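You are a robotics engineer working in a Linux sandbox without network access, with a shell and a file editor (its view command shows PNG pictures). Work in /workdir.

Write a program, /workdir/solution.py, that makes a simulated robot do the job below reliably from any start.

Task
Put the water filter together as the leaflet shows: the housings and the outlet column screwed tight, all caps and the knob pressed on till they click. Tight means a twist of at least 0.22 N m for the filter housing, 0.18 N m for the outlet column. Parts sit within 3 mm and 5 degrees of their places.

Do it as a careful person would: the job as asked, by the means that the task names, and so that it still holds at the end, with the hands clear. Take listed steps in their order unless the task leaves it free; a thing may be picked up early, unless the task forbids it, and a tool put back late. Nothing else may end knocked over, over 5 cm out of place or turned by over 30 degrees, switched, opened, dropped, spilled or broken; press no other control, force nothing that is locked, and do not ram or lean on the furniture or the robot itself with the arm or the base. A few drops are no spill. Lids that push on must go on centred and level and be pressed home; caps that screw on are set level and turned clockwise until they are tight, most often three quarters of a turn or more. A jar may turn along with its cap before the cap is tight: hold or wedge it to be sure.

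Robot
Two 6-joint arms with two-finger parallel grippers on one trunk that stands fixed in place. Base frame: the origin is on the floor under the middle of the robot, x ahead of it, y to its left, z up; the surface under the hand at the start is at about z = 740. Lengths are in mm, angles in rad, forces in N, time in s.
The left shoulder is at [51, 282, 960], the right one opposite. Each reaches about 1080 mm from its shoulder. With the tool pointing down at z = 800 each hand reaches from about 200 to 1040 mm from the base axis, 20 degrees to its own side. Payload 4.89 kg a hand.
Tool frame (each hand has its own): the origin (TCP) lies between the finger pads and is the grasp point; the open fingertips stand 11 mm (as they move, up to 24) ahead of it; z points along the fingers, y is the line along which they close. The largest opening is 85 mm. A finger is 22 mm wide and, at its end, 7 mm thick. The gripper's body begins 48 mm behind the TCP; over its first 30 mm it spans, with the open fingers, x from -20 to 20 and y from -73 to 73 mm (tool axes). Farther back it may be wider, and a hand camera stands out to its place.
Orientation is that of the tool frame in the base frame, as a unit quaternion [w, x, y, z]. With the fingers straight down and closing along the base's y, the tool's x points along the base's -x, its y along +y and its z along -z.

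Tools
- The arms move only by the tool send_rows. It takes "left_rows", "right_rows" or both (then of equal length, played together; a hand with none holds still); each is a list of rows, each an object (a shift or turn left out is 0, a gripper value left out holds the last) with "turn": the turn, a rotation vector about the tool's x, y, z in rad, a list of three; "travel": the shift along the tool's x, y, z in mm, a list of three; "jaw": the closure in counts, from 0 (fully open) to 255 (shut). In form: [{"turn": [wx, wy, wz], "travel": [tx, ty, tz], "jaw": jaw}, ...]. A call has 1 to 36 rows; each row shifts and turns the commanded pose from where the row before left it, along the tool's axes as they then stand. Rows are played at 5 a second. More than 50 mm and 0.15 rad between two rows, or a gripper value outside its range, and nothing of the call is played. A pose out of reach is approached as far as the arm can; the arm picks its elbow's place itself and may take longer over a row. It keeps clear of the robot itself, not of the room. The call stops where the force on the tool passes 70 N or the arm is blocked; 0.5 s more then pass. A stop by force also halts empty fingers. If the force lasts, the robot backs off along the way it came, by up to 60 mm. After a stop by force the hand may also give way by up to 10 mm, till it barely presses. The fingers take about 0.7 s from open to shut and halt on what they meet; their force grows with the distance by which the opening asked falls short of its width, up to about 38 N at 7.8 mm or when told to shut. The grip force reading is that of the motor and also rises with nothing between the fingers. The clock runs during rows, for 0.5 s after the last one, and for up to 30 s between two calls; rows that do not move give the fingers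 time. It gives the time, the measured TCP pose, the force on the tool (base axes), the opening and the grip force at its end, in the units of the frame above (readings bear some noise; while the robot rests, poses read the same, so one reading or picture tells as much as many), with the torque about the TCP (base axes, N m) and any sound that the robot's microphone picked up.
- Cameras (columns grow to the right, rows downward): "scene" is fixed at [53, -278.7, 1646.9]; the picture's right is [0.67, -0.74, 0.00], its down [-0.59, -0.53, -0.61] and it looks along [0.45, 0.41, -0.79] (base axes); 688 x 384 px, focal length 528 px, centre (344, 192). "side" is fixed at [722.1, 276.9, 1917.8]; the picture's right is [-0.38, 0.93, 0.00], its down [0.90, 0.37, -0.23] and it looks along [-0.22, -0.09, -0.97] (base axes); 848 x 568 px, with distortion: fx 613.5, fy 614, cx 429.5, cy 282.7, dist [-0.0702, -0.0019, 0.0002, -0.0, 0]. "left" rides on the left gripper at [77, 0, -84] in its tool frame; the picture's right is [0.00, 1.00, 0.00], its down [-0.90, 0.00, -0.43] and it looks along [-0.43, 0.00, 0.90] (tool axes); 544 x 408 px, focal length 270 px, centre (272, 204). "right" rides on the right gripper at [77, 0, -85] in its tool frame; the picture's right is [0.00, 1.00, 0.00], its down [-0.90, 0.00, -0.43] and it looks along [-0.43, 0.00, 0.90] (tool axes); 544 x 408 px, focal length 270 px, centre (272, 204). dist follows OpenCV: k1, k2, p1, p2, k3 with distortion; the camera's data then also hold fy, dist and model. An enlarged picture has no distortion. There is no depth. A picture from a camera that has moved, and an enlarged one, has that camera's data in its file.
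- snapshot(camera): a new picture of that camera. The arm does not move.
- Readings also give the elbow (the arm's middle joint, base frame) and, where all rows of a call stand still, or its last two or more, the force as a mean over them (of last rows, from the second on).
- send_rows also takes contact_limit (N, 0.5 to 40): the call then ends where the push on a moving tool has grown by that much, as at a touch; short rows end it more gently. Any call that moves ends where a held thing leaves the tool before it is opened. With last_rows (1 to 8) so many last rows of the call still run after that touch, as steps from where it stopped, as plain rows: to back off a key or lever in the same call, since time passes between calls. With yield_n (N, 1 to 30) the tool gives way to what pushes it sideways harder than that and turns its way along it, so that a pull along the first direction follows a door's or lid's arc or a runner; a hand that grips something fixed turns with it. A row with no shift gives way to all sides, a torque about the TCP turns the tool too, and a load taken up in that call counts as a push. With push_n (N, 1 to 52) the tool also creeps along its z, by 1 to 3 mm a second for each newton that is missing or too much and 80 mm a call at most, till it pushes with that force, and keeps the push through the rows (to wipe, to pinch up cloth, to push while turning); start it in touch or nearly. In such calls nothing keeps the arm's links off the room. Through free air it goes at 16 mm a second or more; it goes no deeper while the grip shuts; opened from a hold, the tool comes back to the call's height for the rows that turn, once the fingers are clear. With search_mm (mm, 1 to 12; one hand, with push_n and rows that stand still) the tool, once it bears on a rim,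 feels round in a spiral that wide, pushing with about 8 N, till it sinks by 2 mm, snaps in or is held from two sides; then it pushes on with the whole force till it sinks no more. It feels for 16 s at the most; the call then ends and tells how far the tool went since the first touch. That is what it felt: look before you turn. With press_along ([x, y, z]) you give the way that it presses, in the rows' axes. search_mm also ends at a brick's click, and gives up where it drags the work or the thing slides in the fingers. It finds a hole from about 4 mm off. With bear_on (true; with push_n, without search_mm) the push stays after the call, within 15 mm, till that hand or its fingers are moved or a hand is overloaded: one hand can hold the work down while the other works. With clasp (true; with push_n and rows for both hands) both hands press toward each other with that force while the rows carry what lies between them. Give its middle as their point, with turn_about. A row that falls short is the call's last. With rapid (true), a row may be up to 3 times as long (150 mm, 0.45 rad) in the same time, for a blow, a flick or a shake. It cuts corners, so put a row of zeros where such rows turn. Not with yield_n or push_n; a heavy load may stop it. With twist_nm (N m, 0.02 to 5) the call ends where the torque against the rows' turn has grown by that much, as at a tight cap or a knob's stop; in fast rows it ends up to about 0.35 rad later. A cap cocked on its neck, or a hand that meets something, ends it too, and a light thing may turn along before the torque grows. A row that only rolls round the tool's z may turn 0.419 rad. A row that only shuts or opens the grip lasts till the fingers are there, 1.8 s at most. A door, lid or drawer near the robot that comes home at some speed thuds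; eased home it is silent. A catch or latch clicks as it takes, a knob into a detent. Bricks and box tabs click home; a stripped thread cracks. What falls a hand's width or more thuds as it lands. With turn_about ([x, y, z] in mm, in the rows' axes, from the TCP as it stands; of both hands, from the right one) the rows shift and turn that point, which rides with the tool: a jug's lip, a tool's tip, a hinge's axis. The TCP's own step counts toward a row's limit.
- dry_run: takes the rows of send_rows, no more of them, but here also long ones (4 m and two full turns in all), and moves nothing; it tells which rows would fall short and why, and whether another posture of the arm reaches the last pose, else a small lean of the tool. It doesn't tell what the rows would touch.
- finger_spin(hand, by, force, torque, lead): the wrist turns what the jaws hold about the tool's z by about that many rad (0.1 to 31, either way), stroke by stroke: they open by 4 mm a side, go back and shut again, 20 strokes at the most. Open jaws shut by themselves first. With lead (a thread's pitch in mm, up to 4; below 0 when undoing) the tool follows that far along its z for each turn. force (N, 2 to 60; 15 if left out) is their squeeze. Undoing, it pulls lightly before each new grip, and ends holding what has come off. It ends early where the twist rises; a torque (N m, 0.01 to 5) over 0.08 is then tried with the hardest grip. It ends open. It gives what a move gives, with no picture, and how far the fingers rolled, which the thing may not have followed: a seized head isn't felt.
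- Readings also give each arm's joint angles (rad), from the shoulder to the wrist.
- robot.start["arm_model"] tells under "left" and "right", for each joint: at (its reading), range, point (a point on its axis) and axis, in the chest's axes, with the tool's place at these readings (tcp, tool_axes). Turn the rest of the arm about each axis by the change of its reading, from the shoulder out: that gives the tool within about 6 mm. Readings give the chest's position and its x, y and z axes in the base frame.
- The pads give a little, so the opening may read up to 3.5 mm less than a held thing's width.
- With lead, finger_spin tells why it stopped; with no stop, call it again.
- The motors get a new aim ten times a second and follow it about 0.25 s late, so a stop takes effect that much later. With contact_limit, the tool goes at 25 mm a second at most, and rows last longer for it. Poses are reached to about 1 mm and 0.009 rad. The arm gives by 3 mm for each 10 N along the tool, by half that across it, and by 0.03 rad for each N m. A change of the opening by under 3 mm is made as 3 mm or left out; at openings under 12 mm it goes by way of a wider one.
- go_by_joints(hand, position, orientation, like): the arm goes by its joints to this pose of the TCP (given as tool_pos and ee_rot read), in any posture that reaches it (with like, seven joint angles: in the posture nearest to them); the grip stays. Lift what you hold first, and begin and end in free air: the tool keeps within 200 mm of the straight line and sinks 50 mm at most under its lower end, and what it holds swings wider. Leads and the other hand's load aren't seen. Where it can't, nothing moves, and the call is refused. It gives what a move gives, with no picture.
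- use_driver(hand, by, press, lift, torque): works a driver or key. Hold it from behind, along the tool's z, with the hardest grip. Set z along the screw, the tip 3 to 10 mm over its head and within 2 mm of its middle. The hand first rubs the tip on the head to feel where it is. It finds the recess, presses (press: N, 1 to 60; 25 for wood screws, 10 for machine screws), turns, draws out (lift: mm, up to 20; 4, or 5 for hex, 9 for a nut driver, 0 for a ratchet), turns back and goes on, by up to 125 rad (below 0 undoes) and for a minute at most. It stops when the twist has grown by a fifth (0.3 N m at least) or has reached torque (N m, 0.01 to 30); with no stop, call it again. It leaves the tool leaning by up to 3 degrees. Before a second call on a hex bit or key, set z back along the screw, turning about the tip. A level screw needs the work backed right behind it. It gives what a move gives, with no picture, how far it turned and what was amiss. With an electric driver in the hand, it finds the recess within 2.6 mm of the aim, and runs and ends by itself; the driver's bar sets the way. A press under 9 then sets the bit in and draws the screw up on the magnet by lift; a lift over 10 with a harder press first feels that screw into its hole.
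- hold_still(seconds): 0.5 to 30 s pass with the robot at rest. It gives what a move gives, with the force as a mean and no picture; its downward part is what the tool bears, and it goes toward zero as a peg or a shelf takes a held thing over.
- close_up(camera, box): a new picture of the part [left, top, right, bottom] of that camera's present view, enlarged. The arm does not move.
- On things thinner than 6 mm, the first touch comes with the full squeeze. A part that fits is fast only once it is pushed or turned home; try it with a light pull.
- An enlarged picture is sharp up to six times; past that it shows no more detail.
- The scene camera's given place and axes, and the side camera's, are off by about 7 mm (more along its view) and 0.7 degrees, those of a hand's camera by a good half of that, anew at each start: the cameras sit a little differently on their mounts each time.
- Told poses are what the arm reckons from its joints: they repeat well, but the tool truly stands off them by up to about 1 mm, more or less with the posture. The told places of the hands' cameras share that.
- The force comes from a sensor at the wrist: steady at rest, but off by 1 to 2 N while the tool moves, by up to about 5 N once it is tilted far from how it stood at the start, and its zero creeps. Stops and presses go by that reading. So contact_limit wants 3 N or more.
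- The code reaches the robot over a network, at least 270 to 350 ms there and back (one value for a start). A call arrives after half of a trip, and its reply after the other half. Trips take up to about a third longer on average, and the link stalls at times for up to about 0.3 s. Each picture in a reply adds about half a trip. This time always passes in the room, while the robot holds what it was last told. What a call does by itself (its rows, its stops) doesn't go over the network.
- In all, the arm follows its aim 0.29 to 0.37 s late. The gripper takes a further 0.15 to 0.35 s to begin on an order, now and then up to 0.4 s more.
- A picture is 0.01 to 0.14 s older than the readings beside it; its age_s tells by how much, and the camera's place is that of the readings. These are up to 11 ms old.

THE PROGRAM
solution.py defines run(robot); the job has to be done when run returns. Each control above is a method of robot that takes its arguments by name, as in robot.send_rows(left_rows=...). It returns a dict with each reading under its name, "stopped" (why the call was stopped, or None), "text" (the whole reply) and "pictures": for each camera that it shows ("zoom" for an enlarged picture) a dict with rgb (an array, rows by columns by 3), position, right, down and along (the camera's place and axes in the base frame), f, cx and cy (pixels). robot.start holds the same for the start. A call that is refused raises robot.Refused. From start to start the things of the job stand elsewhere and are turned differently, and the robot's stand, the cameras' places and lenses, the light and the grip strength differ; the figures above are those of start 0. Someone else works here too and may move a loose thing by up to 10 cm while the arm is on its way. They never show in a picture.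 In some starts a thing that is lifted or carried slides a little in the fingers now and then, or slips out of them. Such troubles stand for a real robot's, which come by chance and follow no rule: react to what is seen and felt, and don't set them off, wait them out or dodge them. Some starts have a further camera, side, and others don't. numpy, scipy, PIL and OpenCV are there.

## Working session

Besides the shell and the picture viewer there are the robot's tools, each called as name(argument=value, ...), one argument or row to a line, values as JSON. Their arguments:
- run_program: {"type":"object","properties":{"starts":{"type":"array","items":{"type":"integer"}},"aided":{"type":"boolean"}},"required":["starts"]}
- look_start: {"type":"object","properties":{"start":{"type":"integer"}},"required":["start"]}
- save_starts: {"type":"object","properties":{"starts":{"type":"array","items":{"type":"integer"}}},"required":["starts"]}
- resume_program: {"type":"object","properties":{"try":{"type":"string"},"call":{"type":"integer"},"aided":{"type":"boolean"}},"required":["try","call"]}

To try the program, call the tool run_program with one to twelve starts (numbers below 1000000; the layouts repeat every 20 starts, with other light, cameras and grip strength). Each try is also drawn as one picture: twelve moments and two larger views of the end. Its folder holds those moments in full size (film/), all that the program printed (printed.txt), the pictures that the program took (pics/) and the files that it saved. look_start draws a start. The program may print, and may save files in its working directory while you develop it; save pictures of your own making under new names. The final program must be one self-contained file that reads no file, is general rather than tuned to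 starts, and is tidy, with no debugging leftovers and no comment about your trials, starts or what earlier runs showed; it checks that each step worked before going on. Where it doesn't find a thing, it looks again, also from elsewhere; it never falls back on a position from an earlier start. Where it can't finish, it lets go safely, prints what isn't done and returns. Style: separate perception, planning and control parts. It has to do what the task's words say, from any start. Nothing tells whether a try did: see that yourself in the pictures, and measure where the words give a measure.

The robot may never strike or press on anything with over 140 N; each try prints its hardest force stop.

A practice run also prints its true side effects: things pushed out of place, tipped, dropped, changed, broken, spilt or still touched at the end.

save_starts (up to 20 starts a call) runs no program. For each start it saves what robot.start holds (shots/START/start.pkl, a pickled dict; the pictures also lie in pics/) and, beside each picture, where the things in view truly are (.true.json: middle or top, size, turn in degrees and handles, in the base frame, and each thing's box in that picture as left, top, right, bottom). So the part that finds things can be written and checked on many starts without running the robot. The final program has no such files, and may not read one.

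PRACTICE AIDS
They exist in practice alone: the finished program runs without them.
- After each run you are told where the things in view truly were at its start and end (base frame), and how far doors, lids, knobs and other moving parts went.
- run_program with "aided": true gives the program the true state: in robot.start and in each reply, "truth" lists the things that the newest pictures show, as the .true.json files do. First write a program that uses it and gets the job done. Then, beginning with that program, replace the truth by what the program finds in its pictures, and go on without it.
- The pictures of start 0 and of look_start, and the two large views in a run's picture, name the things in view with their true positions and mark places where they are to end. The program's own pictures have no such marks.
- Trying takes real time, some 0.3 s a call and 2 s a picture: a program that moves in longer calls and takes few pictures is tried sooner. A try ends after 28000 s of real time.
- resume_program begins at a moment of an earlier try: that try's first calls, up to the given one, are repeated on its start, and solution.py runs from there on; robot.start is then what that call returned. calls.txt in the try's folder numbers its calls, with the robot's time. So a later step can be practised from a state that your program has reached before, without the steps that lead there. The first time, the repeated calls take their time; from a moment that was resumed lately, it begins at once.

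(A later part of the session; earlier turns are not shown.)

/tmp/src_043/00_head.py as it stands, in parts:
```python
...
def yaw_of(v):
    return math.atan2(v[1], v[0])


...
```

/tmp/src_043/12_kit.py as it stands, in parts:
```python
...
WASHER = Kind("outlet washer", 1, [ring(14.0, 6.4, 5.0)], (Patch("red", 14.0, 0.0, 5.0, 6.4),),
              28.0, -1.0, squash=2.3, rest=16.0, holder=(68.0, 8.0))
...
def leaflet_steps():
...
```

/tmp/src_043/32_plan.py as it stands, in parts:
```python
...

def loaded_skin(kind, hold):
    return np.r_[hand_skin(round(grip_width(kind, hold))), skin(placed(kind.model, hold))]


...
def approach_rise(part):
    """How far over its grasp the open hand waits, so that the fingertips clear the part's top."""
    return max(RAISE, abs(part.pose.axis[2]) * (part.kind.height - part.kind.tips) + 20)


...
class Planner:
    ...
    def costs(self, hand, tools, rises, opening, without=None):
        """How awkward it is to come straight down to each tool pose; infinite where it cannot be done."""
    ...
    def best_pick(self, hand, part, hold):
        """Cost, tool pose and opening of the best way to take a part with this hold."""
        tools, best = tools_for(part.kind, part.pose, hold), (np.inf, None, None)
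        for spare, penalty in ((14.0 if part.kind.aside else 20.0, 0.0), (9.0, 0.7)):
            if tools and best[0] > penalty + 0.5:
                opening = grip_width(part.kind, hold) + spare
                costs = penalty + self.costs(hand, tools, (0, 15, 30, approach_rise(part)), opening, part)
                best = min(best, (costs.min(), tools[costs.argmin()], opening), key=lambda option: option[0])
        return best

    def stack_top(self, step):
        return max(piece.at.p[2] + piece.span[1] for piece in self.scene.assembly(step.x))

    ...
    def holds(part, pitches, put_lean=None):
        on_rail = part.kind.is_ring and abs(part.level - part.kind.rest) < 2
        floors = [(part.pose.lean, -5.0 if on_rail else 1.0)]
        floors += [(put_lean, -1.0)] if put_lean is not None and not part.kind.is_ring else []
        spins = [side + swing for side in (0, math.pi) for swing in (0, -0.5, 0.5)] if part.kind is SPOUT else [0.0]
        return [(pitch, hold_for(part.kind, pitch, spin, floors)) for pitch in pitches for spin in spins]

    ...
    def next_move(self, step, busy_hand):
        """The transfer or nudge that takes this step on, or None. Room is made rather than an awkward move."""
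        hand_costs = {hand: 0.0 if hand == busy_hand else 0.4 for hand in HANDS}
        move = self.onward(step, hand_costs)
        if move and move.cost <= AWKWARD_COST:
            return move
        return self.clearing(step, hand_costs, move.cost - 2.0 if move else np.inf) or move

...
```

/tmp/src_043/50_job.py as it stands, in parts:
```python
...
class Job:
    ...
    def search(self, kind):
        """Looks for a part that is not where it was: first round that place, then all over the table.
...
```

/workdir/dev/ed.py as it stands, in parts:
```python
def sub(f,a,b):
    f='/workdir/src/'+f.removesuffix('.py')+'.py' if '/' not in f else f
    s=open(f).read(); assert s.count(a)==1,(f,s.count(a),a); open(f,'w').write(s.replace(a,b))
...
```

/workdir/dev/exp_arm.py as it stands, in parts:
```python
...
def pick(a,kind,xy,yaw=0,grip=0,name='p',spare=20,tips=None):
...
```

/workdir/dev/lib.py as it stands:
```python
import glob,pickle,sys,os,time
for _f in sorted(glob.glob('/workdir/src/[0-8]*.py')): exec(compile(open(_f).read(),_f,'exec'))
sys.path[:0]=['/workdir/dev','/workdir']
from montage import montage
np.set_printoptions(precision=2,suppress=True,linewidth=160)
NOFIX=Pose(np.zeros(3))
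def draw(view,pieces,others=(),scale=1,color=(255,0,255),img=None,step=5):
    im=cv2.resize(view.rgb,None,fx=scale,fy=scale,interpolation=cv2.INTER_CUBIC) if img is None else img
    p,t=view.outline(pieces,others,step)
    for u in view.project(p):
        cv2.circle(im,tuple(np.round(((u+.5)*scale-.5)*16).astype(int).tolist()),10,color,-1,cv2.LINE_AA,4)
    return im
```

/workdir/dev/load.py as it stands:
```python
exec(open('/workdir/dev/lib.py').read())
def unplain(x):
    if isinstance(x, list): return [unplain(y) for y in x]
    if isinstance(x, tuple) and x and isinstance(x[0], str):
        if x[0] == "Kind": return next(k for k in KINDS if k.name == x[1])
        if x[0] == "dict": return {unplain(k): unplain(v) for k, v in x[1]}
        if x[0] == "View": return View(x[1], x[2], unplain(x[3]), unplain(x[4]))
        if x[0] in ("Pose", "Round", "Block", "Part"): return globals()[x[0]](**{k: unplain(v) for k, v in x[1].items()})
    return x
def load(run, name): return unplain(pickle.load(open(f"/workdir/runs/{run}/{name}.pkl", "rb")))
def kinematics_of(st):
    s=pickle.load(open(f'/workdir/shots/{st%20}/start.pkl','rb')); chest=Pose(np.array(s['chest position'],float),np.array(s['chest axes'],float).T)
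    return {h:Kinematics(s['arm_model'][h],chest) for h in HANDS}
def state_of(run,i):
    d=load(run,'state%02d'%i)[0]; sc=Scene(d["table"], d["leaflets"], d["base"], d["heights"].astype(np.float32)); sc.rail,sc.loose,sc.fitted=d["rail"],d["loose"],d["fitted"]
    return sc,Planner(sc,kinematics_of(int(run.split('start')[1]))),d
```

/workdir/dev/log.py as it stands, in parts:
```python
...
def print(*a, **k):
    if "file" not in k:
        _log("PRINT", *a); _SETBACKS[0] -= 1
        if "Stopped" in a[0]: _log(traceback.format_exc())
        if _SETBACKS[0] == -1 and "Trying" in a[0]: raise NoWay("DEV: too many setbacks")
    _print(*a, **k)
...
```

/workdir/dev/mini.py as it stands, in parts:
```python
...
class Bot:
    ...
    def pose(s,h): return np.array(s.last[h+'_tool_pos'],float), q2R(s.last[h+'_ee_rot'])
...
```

```bash
cd /workdir && cat src/25_stray.py && sed -n '/def spout/,$p' src/24_survey.py | head -120
```

```text
# --------------------------------------------------------------------------------------
# Perception: a part that has fallen or been moved
# --------------------------------------------------------------------------------------

POSE_COUNT = 6144


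def cylinder_outlines(view, feet, axes, radius, length):
    """For many poses of a cylinder, points round its outline in the view and the outward directions there."""
    sight = unit(feet + axes * length / 2 - view.pose.p)
    side = unit(np.cross(axes, sight) + 1e-9)
    ahead, rim = np.cross(sight, side), np.cross(axes, side)
    rim *= np.sign(dot(rim, ahead))[:, None]
    stretches = np.linspace(0, length, 2 + int(length / 14))
    arcs = np.linspace(0, math.pi, 3 + int(radius / 5))[1:-1]
    angles = np.r_[0 * stretches, 0 * stretches + math.pi, arcs, -arcs][:, None]
    heights = np.r_[stretches, stretches, 0 * arcs + length, 0 * arcs][:, None]
    across = np.cos(angles) * side[:, None]
    points = feet[:, None] + heights * axes[:, None] + radius * (across + np.sin(angles) * rim[:, None])
    return points, across + np.sin(angles) * ahead[:, None]


def resemblance(kind, feet, rotations, view, masks, blur):
    """How well a view's colours and edges, blurred by so many mm, bear out each of many poses of a part."""
    axes, pixel, colours, edges = rotations[:, :, 2], view.pixel_size(feet.mean(0)), [], []
    for patch in kind.patches:
        mask = cv2.GaussianBlur(masks[patch.colour], (0, 0), blur / pixel)
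        core = feet[:, None] + patch.core @ rotations.transpose(0, 2, 1)
        points, outward = cylinder_outlines(view, feet + axes * patch.low, axes, patch.radius, patch.high - patch.low)
        uv = view.project(points)
        normals = unit(view.project(points + outward) - uv)
        inside, around = (sample(mask, where, cv2.BORDER_CONSTANT).mean(1)
                          for where in (view.project(core), uv + normals * (2 + blur) / pixel))
        colours.append(inside - 0.5 * patch.stands_out * around)
        strength = view.edge_strength(uv, normals, max(FINE_BLUR, round(0.7 * blur / pixel, 1)))
        edges.append(strength / (strength + 8))
    return jointly(colours) * (0.15 + np.concatenate(edges, 1).mean(1))


class Search(Survey):
    """Views in which a part of one kind is looked for, however it has come to rest."""

    def __init__(self, views, tone, kind, scene):
        super().__init__(views, tone)
        self.kind, self.known, self.floors = kind, scene.things(), scene.floors()
        self.ignore(scene.lookalikes(kind))

    def spots(self, expected):
        """The points at which the views agree on a blob of the mark's colour and size."""
        patch = self.kind.patches[0]
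        size = math.hypot(patch.radius, (patch.high - patch.low) / 2)
        heights = np.arange(4.0, BOSS_TOP + patch.high + 80 * bool(self.kind.socket), 7.0)
        planes = (self.layers(patch.colour, height) for height in heights)
        scores = np.stack([contrast(np.float32(values.sum(0) / (seen.sum(0) + 1)), annulus(0, size),
                                    annulus(size + 4, size + 14)) for values, seen in planes], -1)
        cells = peaks(scores.max(-1) * expected, size + 20, 0.02, 8)
        return [GRID[cell] + UP * heights[scores[cell].argmax()] for cell in cells]

    def rough_poses(self, spot, views):
        """Distinct poses with the mark near the spot: many are varied at random, and the worse half dropped in turn."""
        kind, random = self.kind, np.random.default_rng(0)
        masks = [{patch.colour: np.float32(self.masks[i][patch.colour] * self.clear[i]) for patch in kind.patches}
                 for i in map(self.views.index, views)]
        spine = np.concatenate([piece.at.to_world(np.outer(piece.span, UP)) for piece in kind.model])
        rotations = Rotation.from_quat(random.normal(size=(POSE_COUNT // 4, 4))).as_matrix()
        marks = np.tile(spot, (len(rotations), 1))
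        for blur in (4.0, 4.0, 3.0, 2.0, 1.5, 1.0, 1.0):
            count = POSE_COUNT // len(marks)
            stride = blur * random.uniform(size=(POSE_COUNT, 1)) * (np.arange(POSE_COUNT) % count > 0)[:, None]
            marks = np.repeat(marks, count, 0) + 2.0 * stride * random.normal(size=(POSE_COUNT, 3))
            rotations = turn(0.04 * stride * random.normal(size=(POSE_COUNT, 3))) @ np.repeat(rotations, count, 0)
            feet = marks - rotations @ kind.mark
            sunk = -distance_to(self.floors, feet[:, None] + spine @ rotations.transpose(0, 2, 1), 1.0).min(1)
            scores = sum(resemblance(kind, feet, rotations, *seen, blur) for seen in zip(views, masks))
            scores = scores * ramp(sunk, 6, 0)
            best = np.arange(0, POSE_COUNT, count) + scores.reshape(-1, count).argmax(1)
            best = best[np.argsort(-scores[best])[:len(best) // 2]]
            marks, rotations = marks[best], rotations[best]
        poses, told_by = [], [0, 2] if kind is SPOUT else [2]
        for mark, rotation in zip(marks, rotations):
            if all((np.abs((rotation * pose.R).sum(0))[told_by] < 0.97).any() for pose in poses):
                poses.append(Pose(mark - rotation @ kind.mark, rotation))
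        return poses[:3] + [Pose(marks[0] - kind.mark)] * bool(kind.socket)

    def judged(self, pose, views):
        """The part that the views show near a pose; one that nothing known bears counts for less."""
        fit = fit_part(Part(self.kind, pose), views, 2.5, self.known, freely=True)
        part = Part(self.kind, fit.pose)
        borne = distance_to(self.floors + self.known, skin(part.pieces), 20.0).min() < 12
        looks = likeness(part, self.views, self.masks, self.clear)
        return replace(part, score=math.sqrt(looks) * fit.support * (1.0 if borne else 0.5))

    def best_at(self, spot, poses=()):
        """The likeliest part with its mark near the spot, or at one of the given poses."""
        views = self.nearest_views(spot, 4)
        parts = [self.judged(pose, views) for pose in (self.rough_poses(spot, views) + list(poses) if views else ())]
        return max(parts, key=lambda part: part.score, default=Part(self.kind, Pose(spot - self.kind.mark), 0.0))

    def made_out(self, guess):
        """The part that close views show near a guess. A cap looks much alike from all sides, so each is tried."""
        best = self.best_at(guess.mark, [guess.pose, upright(guess.middle)])
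        if self.kind.socket:
            levels = (0.0, best.middle[2] - TABLE_Z - self.kind.radius)
            poses = [resting(self.kind, best.middle, math.pi / 2, yaw, level) for yaw in YAWS for level in levels]
            best = max([self.judged(pose, self.views) for pose in poses] + [best], key=lambda part: part.score)
        return max(best, self.judged(best.pose, self.views), key=lambda part: part.score)

    def guesses(self, expected):
        """The parts that the views may show, the likeliest first."""
        parts = [self.best_at(spot) for spot in self.spots(expected)]
        parts += [self.judged(part.pose, self.nearest_views(part.middle, 4) or self.views)
                  for lying in {False, self.kind is HOUSING}
                  for part in self.find(self.kind, expected, self.known, lying)[:2]]
        return apart([replace(part, score=part.score * value_at(expected, part.middle)) for part in parts])


def at_rest(part):
    """The part with an end up that may be its top, and lying or standing level where it nearly does."""
    kind, pose = part.kind, part.pose
    if len(kind.patches) == 1 and kind is not SPOUT and pose.axis[2] < 0:
        pose = part.upended.pose
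    nearest = math.pi / 2 * round(2 * pose.lean / math.pi)
    if abs(pose.lean - nearest) > min(0.14, 3.0 / max(kind.height, 2 * kind.radius)) or kind is SPOUT and nearest:
        return replace(part, pose=pose)
    level = part.middle[2] - Part(kind, resting(kind, part.middle, nearest)).middle[2]
    level = next((floor for floor in (0.0, kind.rest, DECK, BOSS_TOP) if abs(level - floor) < 3.0), level)
    bearing = yaw_of(pose.R[:, 0] if kind is SPOUT else pose.axis)
    return replace(part, pose=resting(kind, part.middle, nearest, bearing, level))
```

```bash
cd /workdir && awk '/STEP 16/{p=1} /STEP 17/{p=0} p' runs/043_start98/log.txt | cut -c1-200; echo; grep -B12 -A10 "way is barred" runs/043_start92/log.txt | cut -c1-200; awk '/STEP 18/{p=1} p' runs/043_start92/log.txt | cut -c1-200
```

```text
c556 t1468 ==== STEP 16 outlet washer real 2482 cpu 146 rss 425
c556 t1468 outlet washer 146.0 left  [457. -74. 778.] -60/-0 48.0 -> [604. -52. 794.] 60/-0 cost 0.3 real 2483
c558 t1472    sight v093 [457.14 -75.5  755.65] d [-0.21 -1.63  0.08] dyaw -0.0 sup 0.98 scale 1.003
c565 t1484    take True 24.5
c567 t1489    held  v094 d [-0.42 -0.28 -0.41] turn [ 1.32 -0.09  0.  ] sup 0.68 scale 0.988
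c568 t1489    guide v095 d [-0.93 -0.15  0.22] alone [0. 0. 0.] sup 0.66 scale 1.006
c574 t1500       send_rows {'contact_limit': 7.0} {'stopped': 'touch'} [602.9, -52.3, 805.8] F [-0.3, -0.2, 0.2] open 26.2
c574 t1500    insert True foot 43.6 rest 43.0
c578 t1505    seated v096 d [-0.87 -0.76 12.87] turn [-12.38 -27.24 174.61] sup 0.74 scale 1.000
c580 t1514       send_rows {'contact_limit': 5.0} {'stopped': 'touch'} [604.8, -33.0, 821.0] F [0.2, 1.7, 1.7] open 0.0
c581 t1517       send_rows {'push_n': 14.0} {} [605.7, -31.8, 820.6] F [0.0, 7.8, 13.2] open 0.0
c583 t1520       send_rows {'contact_limit': 5.0} {'stopped': 'touch'} [604.1, -33.1, 820.9] F [0.9, 1.6, 1.2] open 0.0
c584 t1522    press 19.8 14.0 draw 0.0 
c586 t1524    seated v097 d [-2.39 -1.69 13.99] turn [ 27.61 -27.62 171.83] sup 0.62 scale 1.001
c588 t1536       send_rows {'contact_limit': 5.0} {'stopped': 'touch'} [597.1, -35.2, 821.6] F [0.1, 1.6, 1.0] open 0.0
c589 t1539       send_rows {'push_n': 14.0} {} [598.1, -33.6, 820.4] F [0.1, 7.6, 13.2] open 0.0
c591 t1542       send_rows {'contact_limit': 5.0} {'stopped': 'touch'} [597.5, -35.0, 821.3] F [-0.2, 2.3, 1.0] open 0.0
c592 t1543    press 20.2 14.0 draw 0.0 
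c594 t1546    seated v098 d [ 0.54 -0.37 12.07] turn [-37.42 -21.91 172.24] sup 0.29 scale 0.999
c596 t1556       send_rows {'contact_limit': 5.0} {'stopped': 'touch'} [608.3, -34.8, 821.9] F [0.2, 0.6, 0.1] open 0.0
c597 t1559       send_rows {'push_n': 14.0} {} [608.8, -33.4, 800.7] F [-0.8, 7.0, 14.5] open 0.0
c599 t1561       send_rows {'contact_limit': 5.0} {'stopped': 'touch'} [607.6, -34.2, 801.7] F [0.9, 2.2, 2.5] open 0.0
c600 t1563    press 0.6 14.0 draw 0.0 
c602 t1566    seated v099 d [ 0.22  0.21 -0.15] turn [-0.1   0.09 -0.  ] sup 0.18 scale 1.001
c609 t1584    guesses outlet washer [593, -54, 784]/54:0.74 [540, -357, 750]/22:0.01
c616 t1607    inspect v100 3 [592, -54, 784]/49:0.91 rest [592, -54, 784]/49:0.91
c616 t1607 outlet washer 146.0 left STAGE [581. -58. 803.] 17/-25 48.0 -> [ 440. -205.  764.] -45/25 cost 0.4 real 2727
c618 t1616    sight v103 [593.68 -54.09 782.56] d [ 0.12 -0.18  0.08] dyaw -4.1 sup 0.91 scale 1.002
c626 t1630    take True 26.2
c628 t1634    held  v104 d [-1.31 -0.76 -0.56] turn [ 0.23 -2.35 -0.  ] sup 0.51 scale 1.011
c631 t1640       send_rows {'contact_limit': 5.0} {'stopped': 'touch'} [440.5, -205.4, 766.2] F [-1.6, 0.0, 2.3] open 26.2
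c633 t1644 outlet washer 146.0 left  [ 435. -201.  765.] -45/0 48.0 -> [603. -52. 796.] 60/-0 cost 0.4 real 2774
c635 t1646    sight v105 [ 435.43 -200.19  740.19] d [0.23 0.9  0.04] dyaw 0.0 sup 0.97 scale 1.002
c642 t1658    take True 26.2
c644 t1662    held  v106 d [ 0.24 -0.99 -0.09] turn [ 0.49  0.6  -0.  ] sup 0.52 scale 1.017
c645 t1662    guide v107 d [ 0.11 -0.14  0.24] alone [0. 0. 0.] sup 0.66 scale 1.006
c650 t1672    insert True foot 41.6 rest 43.0
c654 t1677    seated v108 d [-0.54  0.4  13.06] turn [-15.25 -30.95 173.88] sup 0.88 scale 0.999
c657 t1687       send_rows {'contact_limit': 5.0} {'stopped': 'touch'} [604.9, -33.9, 818.7] F [0.0, 0.6, -0.2] open 0.0
c658 t1690       send_rows {'push_n': 14.0} {} [605.7, -33.6, 807.9] F [-1.8, 4.3, 13.9] open 0.0
c660 t1692       send_rows {'contact_limit': 5.0} {'stopped': 'touch'} [604.7, -33.8, 808.0] F [0.3, 0.0, 1.2] open 0.0
c661 t1694    press 6.9 14.0 draw 0.0 
c663 t1696    seated v109 d [-0.5   0.83  0.34] turn [ 0.37 -0.15 -0.  ] sup 0.96 scale 0.996

c419 t864    take True 56.8
c421 t870    held  v065 d [-0.56 -0.11 -0.17] turn [-0.   -0.19 -0.  ] sup 0.45 scale 1.000
c422 t870    guide v066 d [ 0.44 -0.47  0.07] alone [0. 0. 0.] sup 0.50 scale 1.003
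c425 t881       send_rows {'contact_limit': 7.0} {'stopped': 'touch'} [606.7, 379.9, 890.9] F [0.0, -1.0, 0.7] open 56.8
c425 t881    insert True foot 44.0 rest 43.4
c426 t948       finger_spin {'hand': 'left', 'by': 20.215465770925622, 'force': 25, 'torque': 0.36, 'lead': 2.3} {'fingers rolled': '18.5', 'strokes': '7'} [606.6, 380.1, 886.5] F [-0.2, -0.4, 0.2] op
c427 t970       finger_spin {'hand': 'left', 'by': 5.0, 'force': 25, 'torque': 0.36, 'lead': 2.3} {'stopped': 'the twist at the wrist rose to the torque asked for', 'fingers rolled': '0.332', 'strokes
c430 t977       send_rows {'contact_limit': 5.0} {'stopped': 'touch'} [606.8, 380.1, 915.2] F [1.3, -0.5, 0.1] open 0.0
c431 t979    press 0.1 0.0 draw 0.0 
c431 t979 ==== STEP 14 housing real 1650 cpu 86 rss 442
c431 t979 housing -14.0 left STAGE [402. 461. 773.] 52/-44 77.0 -> [438. 502. 836.] 30/45 cost 1.4 real 1652
c432 t984       send_rows {} {'left hand out of reach, approached as far as the arm can': "row 9 (row 9: the arm would meet the robot's body; short by 6.0 mm and 0.035 rad)"} [400.1, 441.0, 848.3] F [
c432 t984 PRINT Trying again: the left arm did not get there: the way is barred.
c432 t984 housing -14.0 left STAGE [402. 461. 773.] -128/44 77.0 -> [434. 496. 836.] 75/-45 cost 2.2 real 1658
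c435 t995    sight v067 [466.27 539.01 768.95] d [ 5.44  1.38 -0.  ] dyaw 6.5 sup 0.01 scale 1.000
c435 t995 PRINT Trying again: the housing is not where it was.
c441 t1006    guesses housing [354, 546, 770]/90:0.64
c447 t1026    inspect v068 3 [355, 547, 769]/90:0.59 rest [355, 547, 768]/89:0.59
c447 t1026 housing -14.0 left STAGE [337. 523. 774.] 53/11 77.0 -> [430. 500. 774.] -180/11 cost 1.4 real 1716
c449 t1036    sight v071 [388.88 592.62 768.6 ] d [0.07 0.05 0.2 ] dyaw -0.2 sup 0.41 scale 1.009
c453 t1045    take True 56.8
c455 t1050    held  v072 d [ 1.02 -0.26  0.9 ] turn [0.3  0.28 0.  ] sup 0.39 scale 1.006
c458 t1057       send_rows {'contact_limit': 5.0} {'stopped': 'touch'} [430.2, 499.7, 774.2] F [0.5, 0.3, 0.1] open 56.8
c571 t1591 ==== STEP 18 spout real 2907 cpu 114 rss 442
c571 t1591 spout 146.0 left STAGE [ 435. -183.  766.] 40/37 52.0 -> [ 374. -125.  766.] 29/37 cost 2.7 real 2911
c573 t1599    sight v090 [ 428.31 -189.33  740.26] d [ 1.49 -0.13 -0.03] dyaw -0.9 sup 0.75 scale 0.998
c577 t1608    take True 32.0
c579 t1609    held  v091 d [-0.09  0.62  0.09] turn [-0.09 -0.42  0.3 ] sup 0.79 scale 0.999
c582 t1616       send_rows {'contact_limit': 5.0} {'stopped': 'touch'} [374.2, -125.8, 766.4] F [-0.5, -0.5, 0.4] open 32.0
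c584 t1619 spout 146.0 left  [ 365. -130.  766.] -29/0 52.0 -> [581. 136. 918.] -35/0 cost 0.0 real 2947
c586 t1623    sight v092 [ 355.95 -124.    739.98] d [-8.63  6.22 -0.05] dyaw 1.0 sup 0.23 scale 0.998
c586 t1623 PRINT Trying again: the spout is not where it was.
c593 t1636    guesses spout [342, -130, 757]/16:0.39 [381, 70, 756]/101:0.23 [457, -92, 753]/6:0.21 [541, -32, 754]/52:0.20
c599 t1659    inspect v093 3 [345, -131, 757]/21:0.37 rest [345, -131, 757]/21:0.37
c606 t1681    inspect v096 3 [386, 76, 734]/111:0.10 rest [386, 76, 734]/111:0.10
c612 t1699    inspect v099 3 [456, -88, 754]/2:0.10 rest [456, -88, 754]/0:0.10
c629 t1732    guesses spout [648, 443, 773]/115:0.32 [539, -29, 753]/93:0.25 [339, -129, 762]/165:0.24 [696, 245, 748]/9:0.23
c636 t1764    inspect v102 3 [651, 443, 772]/116:0.17 rest [651, 443, 772]/116:0.17
c642 t1783    inspect v105 3 [539, -29, 754]/88:0.12 rest [539, -29, 754]/88:0.12
c648 t1803    inspect v108 3 [346, -131, 758]/148:0.25 rest [346, -131, 758]/148:0.25
c648 t1803 spout 146.0 left  [ 338. -133.  773.] 26/-21 52.0 -> [581. 136. 920.] 22/-0 cost 0.7 real 3148
c650 t1810    sight v111 [ 348.71 -129.94  747.35] d [0.41 0.72 0.04] dyaw 0.0 sup 0.55 scale 1.001
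c655 t1819    take True 31.6
c657 t1822    held  v112 d [-3.15  0.07  0.77] turn [ 0.32 -7.93  0.81] sup 0.64 scale 1.000
c658 t1822    guide v113 d [-0.92 -0.34  0.47] alone [0.08 0.01 0.13] sup 0.66 scale 1.013
c662 t1833       send_rows {'contact_limit': 7.0} {'stopped': 'touch'} [581.4, 136.7, 920.4] F [-0.9, -0.7, 1.0] open 31.6
c662 t1833    insert True foot 151.9 rest 152.0
c666 t1838    seated v114 d [0.21 0.09 0.68] turn [-0.29 -1.42 -0.12] sup 0.59 scale 1.004
c678 t1859 ==== STEP 19 knob real 3224 cpu 152 rss 537
c678 t1859 knob 146.0 left  [657. -77. 767.] -30/-0 50.0 -> [580. 136. 940.] -15/0 cost 0.6 real 3225
c680 t1864    sight v115 [657.29 -76.99 740.09] d [0.6 0.4 0. ] dyaw 0.0 sup 0.82 scale 1.000
c685 t1874    take True 29.9
c687 t1876    held  v116 d [-0.54  0.48 -0.54] turn [ 0.37 -0.08  0.  ] sup 0.79 scale 0.999
c688 t1876    guide v117 d [-0.11  0.56  0.54] alone [0.06 0.03 0.13] sup 0.68 scale 1.014
c696 t1890    insert True foot 173.5 rest 176.0
c697 t1893       send_rows {'push_n': 36.0} {'heard': 'snap'} [580.4, 135.8, 935.2] F [-6.2, 2.1, 37.8] open 29.2
c698 t1896       send_rows {} {'heard': 'pop'} [580.3, 135.8, 935.3] F [-0.6, -0.4, -0.1] open 41.1
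c701 t1903       send_rows {'contact_limit': 5.0} {'stopped': 'touch'} [580.0, 136.5, 957.2] F [-0.7, -0.6, 0.8] open 0.0
c702 t1906       send_rows {'push_n': 36.0} {'heard': 'snap'} [579.8, 136.3, 955.8] F [-4.7, 1.1, 34.2] open 0.0
c704 t1909       send_rows {'contact_limit': 5.0} {'stopped': 'touch'} [580.7, 136.4, 956.0] F [-0.1, -0.9, 3.1] open 0.0
c705 t1910    press -0.4 36.0 draw 0.0 snappopsnap
c705 t1910 PRINT The filter is put together.
```

```bash
cd /workdir && cat > dev/wash.py <<'EOF'
exec(open('/workdir/dev/load.py').read())
import glob,re
rows=[]
for r in sorted(glob.glob('/workdir/runs/03[89]_*')+glob.glob('/workdir/runs/04[23]_*')):
    run=r.split('/')[-1]; L=open(r+'/log.txt').read()
    m=re.search(r'c(\d+) t\d+ outlet washer 146.0 \w+ +\[[^]]*\] (-?\d+)/(-?\d+)',L)
    if not m: continue
    d=load(run,'state16')[0]; ry=math.degrees(yaw_of(d['rail'][0].at.R[:,0]))
    off=(int(m[2])+90-ry-90+90)%180-90
    A=[l for l in open(r+'/all.txt') if int(l.split()[0][1:])>int(m[1])]
    prev=None
    for l in A:
        o=float(re.search(r'open (\S+)',l)[1]); z=float(re.search(r' at \[[^,]*,[^,]*, ([^]]*)\]',l)[1])
        if o<32 and prev and prev[0]>35:
            rows.append((abs(off),run,'z %.1f dz %.1f open %.1f'%(prev[1],z-prev[1],o), 'LEFT' if 'left the tool' in l else 'FORCE' if 'limit at' in l else '', re.search(r'F (\[[^]]*\])',l)[1])); break
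        prev=o,z
for x in sorted(rows): print('%3.0f'%x[0],*x[1:])
EOF
python3 dev/wash.py
```

```text
 20 038_start43 z 778.4 dz 0.5 open 25.9  [-0.1, 0.9, -0.3]
 22 038_start51 z 778.1 dz 0.1 open 26.8 LEFT [-0.7, -0.3, -1.0]
 22 043_start91 z 778.1 dz 1.2 open 27.0  [1.3, -1.3, 0.0]
 24 042_start87 z 778.7 dz 0.5 open 25.9  [1.2, -0.6, 0.1]
 24 039_start67 z 778.7 dz -0.3 open 29.1 LEFT [-0.3, 0.1, 0.1]
 24 043_start107 z 778.5 dz 0.5 open 26.4  [-0.8, -1.6, 0.9]
 26 039_start78 z 778.2 dz -0.4 open 29.5 LEFT [0.1, -1.0, 0.0]
 27 043_start98 z 778.3 dz 1.6 open 24.5  [-0.9, 1.0, 3.3]
 27 038_start48 z 778.8 dz 1.1 open 26.4 LEFT [-0.1, -0.3, 2.6]
 28 038_start57 z 778.5 dz 0.8 open 25.7  [-0.3, 0.3, 2.4]
 28 043_start97 z 778.7 dz 0.7 open 26.4 LEFT [0.7, -0.2, 0.2]
 28 043_start101 z 778.6 dz 0.6 open 26.3  [-1.3, -0.3, 1.9]
 28 042_start93 z 778.5 dz 1.0 open 24.7  [1.0, 0.6, 3.9]
 28 042_start81 z 778.2 dz 1.7 open 24.5  [-1.0, -0.5, 5.1]
 29 043_start96 z 777.8 dz 2.2 open 26.5 LEFT [-0.7, -0.7, 1.3]
 29 039_start76 z 778.7 dz 0.9 open 26.4  [0.3, 0.7, 1.7]
 29 042_start84 z 777.7 dz 1.9 open 25.1  [0.5, 1.5, 3.4]
 29 038_start46 z 778.0 dz 1.6 open 26.4  [0.7, -0.2, 3.3]
 29 043_start105 z 778.9 dz 0.5 open 29.3 LEFT [0.0, -0.1, 2.3]
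 29 043_start106 z 778.4 dz 1.0 open 26.0 LEFT [0.6, -0.2, 0.4]
 29 042_start86 z 777.7 dz 1.7 open 24.4  [-0.5, -0.2, 3.3]
 29 042_start85 z 778.5 dz 1.5 open 24.1  [-2.1, -1.5, 5.4]
 29 038_start45 z 778.4 dz 1.3 open 26.7 LEFT [-0.4, 0.2, 1.1]
 30 038_start52 z 778.0 dz 1.1 open 24.8  [-1.3, -0.9, 2.9]
 30 038_start54 z 778.6 dz 1.3 open 26.1 LEFT [-0.4, -0.6, 0.9]
 30 043_start92 z 778.4 dz 1.2 open 26.9  [-0.5, 0.4, 4.1]
 30 043_start94 z 779.0 dz 0.8 open 28.6 FORCE [-0.2, -0.8, -0.2]
 31 038_start40 z 778.9 dz 0.7 open 26.3  [1.1, -0.2, 1.9]
 31 042_start80 z 778.3 dz 1.5 open 24.9  [-0.4, 2.1, 4.2]
 31 039_start69 z 779.1 dz 0.5 open 26.0 LEFT [-1.5, -0.3, 2.8]
 31 043_start99 z 778.2 dz 1.6 open 24.3  [0.4, -1.2, 2.4]
 31 042_start89 z 778.3 dz 1.8 open 24.3 LEFT [-0.5, -0.2, -0.4]
 31 038_start59 z 778.8 dz 1.1 open 24.0  [-0.4, 0.3, 3.8]
 31 042_start82 z 778.6 dz 0.3 open 29.2 LEFT [0.6, -0.1, -0.3]
 31 043_start95 z 778.3 dz 1.2 open 24.4  [0.4, 0.6, 3.4]
 31 039_start62 z 778.8 dz 1.0 open 26.1  [-0.6, 0.5, 3.7]
 32 039_start75 z 779.0 dz 0.5 open 25.2  [0.6, 1.1, 1.9]
 33 039_start70 z 778.6 dz 0.7 open 26.0  [-0.4, -0.1, 3.8]
 33 042_start90 z 778.5 dz 1.0 open 26.4  [0.2, -0.9, 3.2]
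 35 042_start83 z 778.4 dz 1.0 open 26.5  [-0.3, -0.1, 2.2]
 72 042_start88 z 778.0 dz 1.7 open 26.0 LEFT [-1.4, 1.3, 3.3]
 74 039_start64 z 778.3 dz 1.6 open 26.5  [-1.0, -1.0, 4.3]
```

```bash
cd /workdir && python3 - <<'EOF'
exec(open('dev/ed.py').read())
sub('src/32_plan.py','''                costs = penalty + self.costs(hand, tools, (0, 15, 30, approach_rise(part)), opening, part)
''','''                costs = penalty + self.costs(hand, tools, (0, 15, 30, approach_rise(part)), opening, part)
                if part.kind is WASHER and is_on_rail(part):
                    costs += self.skew_to_rail(tools)
''')
sub('src/32_plan.py','''    def stack_top(self, step):''','''    def skew_to_rail(self, tools):
        """For each tool pose a cost for closing askew to the rail, where the fingers' corners would catch on it."""
        return sum(np.minimum([6 * abs(tool.R[:, 1] @ rail.at.R[:, 0]) for tool in tools], 2.5)
                   for rail in self.scene.rail)

    def stack_top(self, step):''')
sub('src/32_plan.py','''        on_rail = part.kind.is_ring and abs(part.level - part.kind.rest) < 2
        floors = [(part.pose.lean, -5.0 if on_rail else 1.0)]''','''        floors = [(part.pose.lean, -5.0 if is_on_rail(part) else 1.0)]''')
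sub('src/32_plan.py','''def loaded_skin(kind, hold):''','''def is_on_rail(part):
    return part.kind.is_ring and abs(part.level - part.kind.rest) < 2


def loaded_skin(kind, hold):''')
EOF
cat > dev/p9.py <<'EOF'
exec(open('/workdir/dev/load.py').read())
import glob, time
step=leaflet_steps()[16]
for r in sorted(glob.glob('/workdir/runs/04[23]_*')+['/workdir/runs/039_start64']):
    run=r.split('/')[-1]; sc,pl,d=state_of(run,16); T=pl.next_move(step,d['busy'])
    print(run,T.part.kind.name,T.hand,T.staged,'skew %.0f'%math.degrees(math.asin(abs(T.pick.R[:,1]@sc.rail[0].at.R[:,0]))),'pitch %.0f'%math.degrees(math.asin(T.pick.R[2,0])),'cost %.1f'%T.cost,T.opening)
EOF
python3 dev/p9.py; ls runs/043_start101 | grep -E "search|insp" | head -50; cat src/24_survey.py
```

```text
039_start64 outlet washer left False skew 74 pitch 0 cost 3.9 48.0
042_start80 outlet washer left False skew 1 pitch 0 cost 0.5 48.0
042_start81 outlet washer left False skew 2 pitch -0 cost 0.6 48.0
042_start82 outlet washer left False skew 1 pitch 0 cost 0.5 48.0
042_start83 outlet washer left False skew 5 pitch 0 cost 0.9 48.0
042_start84 outlet washer left False skew 1 pitch 0 cost 0.5 48.0
042_start85 outlet washer left False skew 1 pitch 0 cost 0.5 48.0
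042_start86 outlet washer left False skew 1 pitch -0 cost 0.5 48.0
042_start87 outlet washer left False skew 6 pitch 0 cost 1.0 48.0
042_start88 outlet washer left False skew 72 pitch -0 cost 4.1 48.0
042_start89 outlet washer left False skew 1 pitch -0 cost 0.5 48.0
042_start90 outlet washer left False skew 3 pitch -0 cost 0.6 48.0
042_start93 outlet washer left False skew 2 pitch -0 cost 0.6 48.0
043_start101 outlet washer left False skew 2 pitch 0 cost 0.6 48.0
043_start105 outlet washer left False skew 1 pitch 0 cost 0.5 48.0
043_start106 outlet washer left False skew 1 pitch 0 cost 0.5 48.0
043_start107 outlet washer left False skew 6 pitch 0 cost 1.0 48.0
043_start91 outlet washer left False skew 7 pitch -0 cost 1.0 48.0
043_start92 outlet washer left False skew 0 pitch -0 cost 0.3 48.0
043_start94 outlet washer left False skew 0 pitch -0 cost 0.4 48.0
043_start95 outlet washer left False skew 1 pitch -0 cost 0.5 48.0
043_start96 outlet washer left False skew 1 pitch 0 cost 0.5 48.0
043_start97 outlet washer left False skew 2 pitch -0 cost 0.6 48.0
043_start98 outlet washer left False skew 3 pitch -0 cost 0.8 48.0
043_start99 outlet washer left False skew 1 pitch 0 cost 0.5 48.0
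insp500.pkl
insp507.pkl
insp513.pkl
insp537.pkl
insp543.pkl
insp549.pkl
insp563.pkl
insp569.pkl
insp576.pkl
insp600.pkl
insp607.pkl
insp614.pkl
insp627.pkl
insp633.pkl
insp639.pkl
insp663.pkl
insp669.pkl
insp675.pkl
insp687.pkl
insp693.pkl
insp699.pkl
insp722.pkl
insp729.pkl
insp735.pkl
search494.pkl
search530.pkl
search556.pkl
search594.pkl
search621.pkl
search656.pkl
search681.pkl
search716.pkl
v074_insp_spout.jpg
v075_insp_spout.jpg
v076_insp_spout.jpg
v077_insp_spout.jpg
v078_insp_spout.jpg
v079_insp_spout.jpg
v080_insp_spout.jpg
v081_insp_spout.jpg
v082_insp_spout.jpg
v083_insp_spout.jpg
v084_insp_spout.jpg
v085_insp_spout.jpg
v086_insp_spout.jpg
v087_insp_spout.jpg
v088_insp_spout.jpg
v089_insp_spout.jpg
v090_insp_spout.jpg
v091_insp_spout.jpg


# --------------------------------------------------------------------------------------
# Perception: what stands where on the table
# --------------------------------------------------------------------------------------

CELL = 2.5
GRID_X, GRID_Y = np.arange(120.0, 1080.0, CELL), np.arange(-620.0, 950.0, CELL)
GRID = np.stack([*np.meshgrid(GRID_X, GRID_Y, indexing="ij"), np.full((len(GRID_X), len(GRID_Y)), TABLE_Z)], -1)
LEAFLET_LEAN, LEAFLET_LENGTH = 0.52, 330.0
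TALLEST_THING = 160.0


def stencil(size, yaw, inside):
    """A kernel over the grid that averages the cells for which inside(along, across) holds."""
    line = CELL * np.arange(-math.ceil(size / CELL), math.ceil(size / CELL) + 1)
    x, y = np.meshgrid(line, line, indexing="ij")
    kernel = inside(x * math.cos(yaw) + y * math.sin(yaw), y * math.cos(yaw) - x * math.sin(yaw))
    return kernel.astype(np.float32) / max(kernel.sum(), 1)


def annulus(inner, outer):
    return stencil(outer, 0, lambda a, b: (np.hypot(a, b) >= inner) & (np.hypot(a, b) <= outer))


def bar(yaw, start, end, half_width, aside=0.0):
    size = math.hypot(max(abs(start), abs(end)), half_width + abs(aside))
    return stencil(size, yaw, lambda a, b: (a >= start) & (a <= end) & (abs(b - aside) <= half_width))


def border(yaw, half_length, half_width, gap, breadth):
    def inside(a, b):
        out = np.maximum(np.abs(a) - half_length, np.abs(b) - half_width)
        return (out >= gap) & (out <= gap + breadth)
    return stencil(math.hypot(half_length, half_width) + 1.5 * max(gap + breadth, 0), yaw, inside)


def contrast(plane, inside, outside):
    """For each cell the plane's mean under one kernel less that under another."""
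    size = max(len(inside), len(outside))
    inside, outside = (np.pad(kernel, (size - len(kernel)) // 2) for kernel in (inside, outside))
    return cv2.filter2D(plane, -1, inside - outside, borderType=cv2.BORDER_CONSTANT)


def best_over(yaws, score):
    scores = np.stack([score(yaw) for yaw in yaws])
    return scores.max(0), np.asarray(yaws)[scores.argmax(0)]


def peaks(score, spacing, least, count):
    """Grid indices of the highest maxima that lie apart from each other."""
    score, found = score.astype(np.float32), []
    while len(found) < count and score.max() > least:
        row, column = np.unravel_index(score.argmax(), score.shape)
        found.append((row, column))
        cv2.circle(score, (int(column), int(row)), round(spacing / CELL), -1.0, -1)
    return found


def front_edge(cells, depth):
    """The frame of the straight near edge of a region of the grid, and the points on that edge."""
    columns = np.flatnonzero(cells.any(0))
    points = GRID[cells[:, columns].argmax(0), columns]
    points = points[np.abs(points[:, 0] - np.percentile(points[:, 0], 35)) < depth]
    slope, offset = least_squares(lambda c: points[:, 0] - c[0] * points[:, 1] - c[1],
                                  (0.0, np.median(points[:, 0])), loss="cauchy", f_scale=2.0).x
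    frame = upright((offset, 0.0), 0.0, -math.atan(slope))
    return frame, frame.to_local(points)


def value_at(cells, point):
    return ndimage.map_coordinates(cells, (point - GRID[0, 0])[:2, None] / CELL, order=0)[0]


def within(table, inset):
    return (np.abs(table.at.to_local(GRID)[..., :2]) < table.half[:2] - inset).all(-1)


class Relief:
    """Whatever stands on the table up to the given heights over the grid, as a solid."""
    STEP = 2 * CELL

    def __init__(self, heights):
        self.heights = heights
        coarse = ndimage.maximum_filter(heights, 2)[::2, ::2]
        levels = np.arange(self.STEP / 2, TALLEST_THING + 70, self.STEP)
        self.field = np.float32(ndimage.distance_transform_edt(coarse[..., None] < levels, self.STEP) - self.STEP / 2)
        self.at = Pose(GRID[0, 0] + UP * self.STEP / 2)
        self.sphere = np.zeros(3), 1e5

    def distance(self, q):
        above = np.maximum(q[:, 2] - self.STEP * (self.field.shape[2] - 1), 0)
        return above + ndimage.map_coordinates(self.field, q.T / self.STEP, order=1, mode="nearest")


class Survey:
    """Wide views of the table, laid over each other on level planes."""

    def __init__(self, views, tone):
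        self.views = views
        self.masks = [colour_masks(view, tone[view.hand]) for view in views]
        self.clear = [unhidden(view, view.hand_pieces) for view in views]

    def ignore(self, pieces):
        """Leaves out of what follows the pixels that these known things cover."""
        self.clear = [clear & unhidden(view, pieces) for view, clear in zip(self.views, self.clear)]

    def layers(self, colour, height):
        """Each view's mask on the plane at that height, and where the view sees that plane."""
        layers = []
        for view, masks, clear in zip(self.views, self.masks, self.clear):
            lens = np.array([[view.f, 0, view.centre[0]], [0, view.f, view.centre[1]], [0, 0, 1]])
            to_pixels = lens @ np.c_[CELL * view.pose.R.T[:, [1, 0]], view.pose.to_local(GRID[0, 0] + UP * height)]
            layers.append([cv2.warpPerspective(image, to_pixels, GRID.shape[1::-1],
                                               flags=cv2.INTER_LINEAR | cv2.WARP_INVERSE_MAP)
                           for image in np.float32([masks[colour], clear])])
        values, seen = np.moveaxis(layers, 1, 0)
        return values * (seen > 0.9), seen > 0.9

    def plane(self, colour, *heights):
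        sums = np.sum([[layer.sum(0) for layer in self.layers(colour, height)] for height in heights], 0)
        return (sums[0] / (sums[1] + 0.15 * len(heights))).astype(np.float32)

    def empty(self, height):
        """The cells at that height through which a view sees bare table, and the cells seen at all."""
        values, seen = self.layers("table", height)
        return cv2.GaussianBlur(values.max(0), (0, 0), 0.8) > 0.6, seen.any(0)

    def table_top(self):
        """A block for the table as far as it has been seen."""
        labels, _ = ndimage.label(ndimage.binary_opening(self.empty(0.0)[0], np.ones((5, 5))))
        sizes = np.bincount(labels.ravel())[1:]
        cells = np.isin(labels, 1 + np.flatnonzero(sizes >= 0.05 * sizes.max()))
        frame, _ = front_edge(cells, 40.0)
        (_, right, _), (far, left, _) = np.percentile(frame.to_local(GRID[cells]), (0, 99.99), axis=0)
        return placed([block((0, far), (right, left), (-60, 0))], frame)[0]

    def leaflets(self, table):
        """The leaning sheets at the back of the table."""
        bare, seen = self.empty(0.0)
        back = within(table, 0) & (table.at.to_local(GRID)[..., 0] > table.half[0] - 300)
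        covered = back & seen & ~ndimage.binary_opening(bare, np.ones((3, 3)))
        labels, count = ndimage.label(ndimage.binary_opening(covered, np.ones((20, 60))))
        sheets = []
        for label in range(1, count + 1):
            frame, edge = front_edge(labels == label, 20.0)
            sheet = block((-CELL, 170), (edge[:, 1].min() - CELL, edge[:, 1].max() + CELL), (0, LEAFLET_LENGTH))
            sheets += placed([sheet], Pose(frame.p, frame.R @ turn((0, LEAFLET_LEAN, 0))))
        return sheets

    def heights(self, table, known=()):
        """How high things can reach on each cell, leaving out the known solids."""
        bare, seen = self.empty(0.0)
        covered = seen & ~bare & within(table, 8) & (distance_to(known, GRID + UP * 10) > 9)
        covered = ndimage.binary_opening(covered, np.ones((4, 4)))
        heights = np.zeros(covered.shape, np.float32)
        for height in np.arange(10.0, TALLEST_THING + 1, 10.0):
            heights[covered] = height
            covered &= ~self.empty(height)[0]
        tall = ndimage.maximum_filter(heights * (heights > 45), 7)
        return np.maximum(heights, tall)

    def nearest_views(self, point, count):
        def worth(i):
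            uv = self.views[i].project(point)
            seen = self.views[i].contains(uv, 15) and self.clear[i][int(uv[1]), int(uv[0])]
            return np.linalg.norm(self.views[i].pose.p - point) + (0 if seen else 1e4)
        order = sorted(range(len(self.views)), key=worth)
        return [self.views[i] for i in order[:count] if worth(i) < 1e4]

    def base(self, allowed, model):
        """The fit of the base, told from other white things by the model of what stands on it."""
        white = self.plane("white", DECK)
        score, yaws = best_over(np.arange(0, math.pi, math.pi / 48), lambda yaw: contrast(
            white, border(yaw, 180, 50, -22, 18), border(yaw, 180, 50, 6, 16)))
        fits = [fit_solid(views, model, [upright(GRID[i], 0, yaws[i] + flip)], (10, 10, 0, 0, 0, 0.05), 10)
                for i in peaks(score * allowed, 60, 0.2, 2) for flip in (0, math.pi)
                if (views := self.nearest_views(GRID[i] + UP * DECK, 3))]
        return max(fits, key=lambda fit: fit.support, default=None)

    def standing_score(self, kind, level):
        if kind is SPOUT:
            hub, arm = self.plane("chrome", level + 20), self.plane("chrome", level + 27)
            score, yaws = best_over(np.arange(0, 2 * math.pi, math.pi / 36), lambda yaw: np.minimum(
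                *(contrast(arm, bar(yaw, 30, 85, 4), bar(yaw, 30, 85, 4, aside)) for aside in (-12, 12))))
            return contrast(hub, annulus(7, 15), annulus(21, 30)) + score, yaws
        scores = []
        for patch in kind.showing(0.0):
            count = math.ceil((patch.high - patch.low) / 25)
            plane = self.plane(patch.colour, *(level + np.linspace(patch.low, patch.high, 2 * count + 1)[1::2]))
            inside = annulus(patch.bore, max(patch.radius - 1, patch.bore + 3))
            scores.append(contrast(plane, inside, annulus(patch.radius + 4, patch.radius + 12) * patch.stands_out))
            if kind is SEAL:
                scores = [2 * np.minimum(scores[0], contrast(plane, inside, annulus(14, 21)))]
        return jointly(scores), np.zeros(GRID.shape[:2])

    def lying_score(self, kind):
        planes = [self.plane(patch.colour, kind.radius) for patch in kind.patches]

        def score(yaw):
            scores = []
            for plane, patch in zip(planes, kind.patches):
                start, end = patch.low - kind.height / 2, patch.high - kind.height / 2
                around = bar(yaw, start - 8, end + 8, patch.radius + 10) * patch.stands_out
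                scores.append(contrast(plane, bar(yaw, start, end, patch.radius), around))
            return 2 * jointly(scores)
        return best_over(np.arange(0, 2 * math.pi, math.pi / 18), score)

    def room_round(self, radius):
        """For each cell the share of its surroundings that may be bare table or lie before the table."""
        bare, seen = self.empty(0.0)
        before = np.cumsum(ndimage.maximum_filter1d(bare, 41, axis=1), 0) == 0
        return cv2.filter2D((bare | ~seen | before).astype(np.float32), -1, annulus(radius + 4, radius + 20))

    def candidates(self, kind, expected, lying):
        """Places that look like a lying or a standing part of this kind."""
        score, yaws = self.lying_score(kind) if lying else self.standing_score(kind, kind.rest)
        if not lying and not kind.rest:
            score = score * ramp(self.room_round(kind.radius), 0.3, 0.6)
        for i in peaks(score * expected, kind.radius + 14, 0.12, 16 if lying else kind.count + 3):
            for slide in (0.0, -9.0, 9.0) if lying else (0.0,):
                pose = resting(kind, GRID[i] + slide * heading(yaws[i]), lying * math.pi / 2, yaws[i], kind.rest)
                yield Part(kind, pose, expected[i])

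    def find(self, kind, expected, known, lying):
        """The parts of this kind that the views show apart from the known solids, the likeliest first.

        expected tells for each cell how well such a part may be there.
        """
        found, free = [], distance_to(known, GRID + UP * (DECK + 5), 5.0) > 3
        for part in self.candidates(kind, expected * free, lying):
            if views := self.nearest_views(part.middle, 3):
                fit = fit_part(part, views, 6.0, known)
                looks = likeness(Part(kind, fit.pose), self.views, self.masks, self.clear)
                found.append(Part(kind, fit.pose, part.score * looks * math.sqrt(fit.support)))
        return apart(found)

    def kit(self, table, base, leaflets):
        """All parts of the kit that are seen, and the heights of what else covers the table."""
        known, parts = placed([SLAB] + BASE_MODEL, base) + leaflets, []
        expected = within(table, 0) * ramp(np.linalg.norm(GRID - base.p, axis=2), 850, 600)
        self.ignore(known)
        for kind in KINDS:
            found = self.find(kind, expected, known, lying=kind is HOUSING)[:kind.count]
            pieces = [piece for part in found for piece in part.pieces]
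            self.ignore(pieces)
            parts, known = parts + found, known + pieces
        return parts, self.heights(table, known)


def apart(parts):
    """The parts by their scores, without those that stand in a likelier one's place."""
    chosen = []
    for part in sorted(parts, key=lambda part: -part.score):
        if all(flat_distance(part.middle, other.middle) > 1.6 * part.kind.radius
               and flat_distance(part.mark, other.mark) > 0.7 * part.kind.radius for other in chosen):
            chosen.append(part)
    return chosen


def fit_part(part, views, reach, others, freely=False):
    """Fit a part that keeps its height and its lean or, freely, that may change these too."""
    turns = part.kind is SPOUT or abs(part.pose.axis[2]) < 0.9
    yaws = (0.0, -0.12, 0.12) if turns and part.kind is not SPOUT and not freely else (0.0,)
    sigma = (3, 3, 3, 0.12, 0.12, 0.12) if freely else (reach, reach, 0.3, 0, 0, 0.15 * turns)
    centred = Pose(part.pose.p - part.middle, part.pose.R)
    guesses = [Pose(part.middle, turn(UP * yaw)) for yaw in yaws]
    fit = fit_solid(views, placed(part.kind.model, centred), guesses, sigma, reach, others)
    return replace(fit, pose=fit.pose @ centred)
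```

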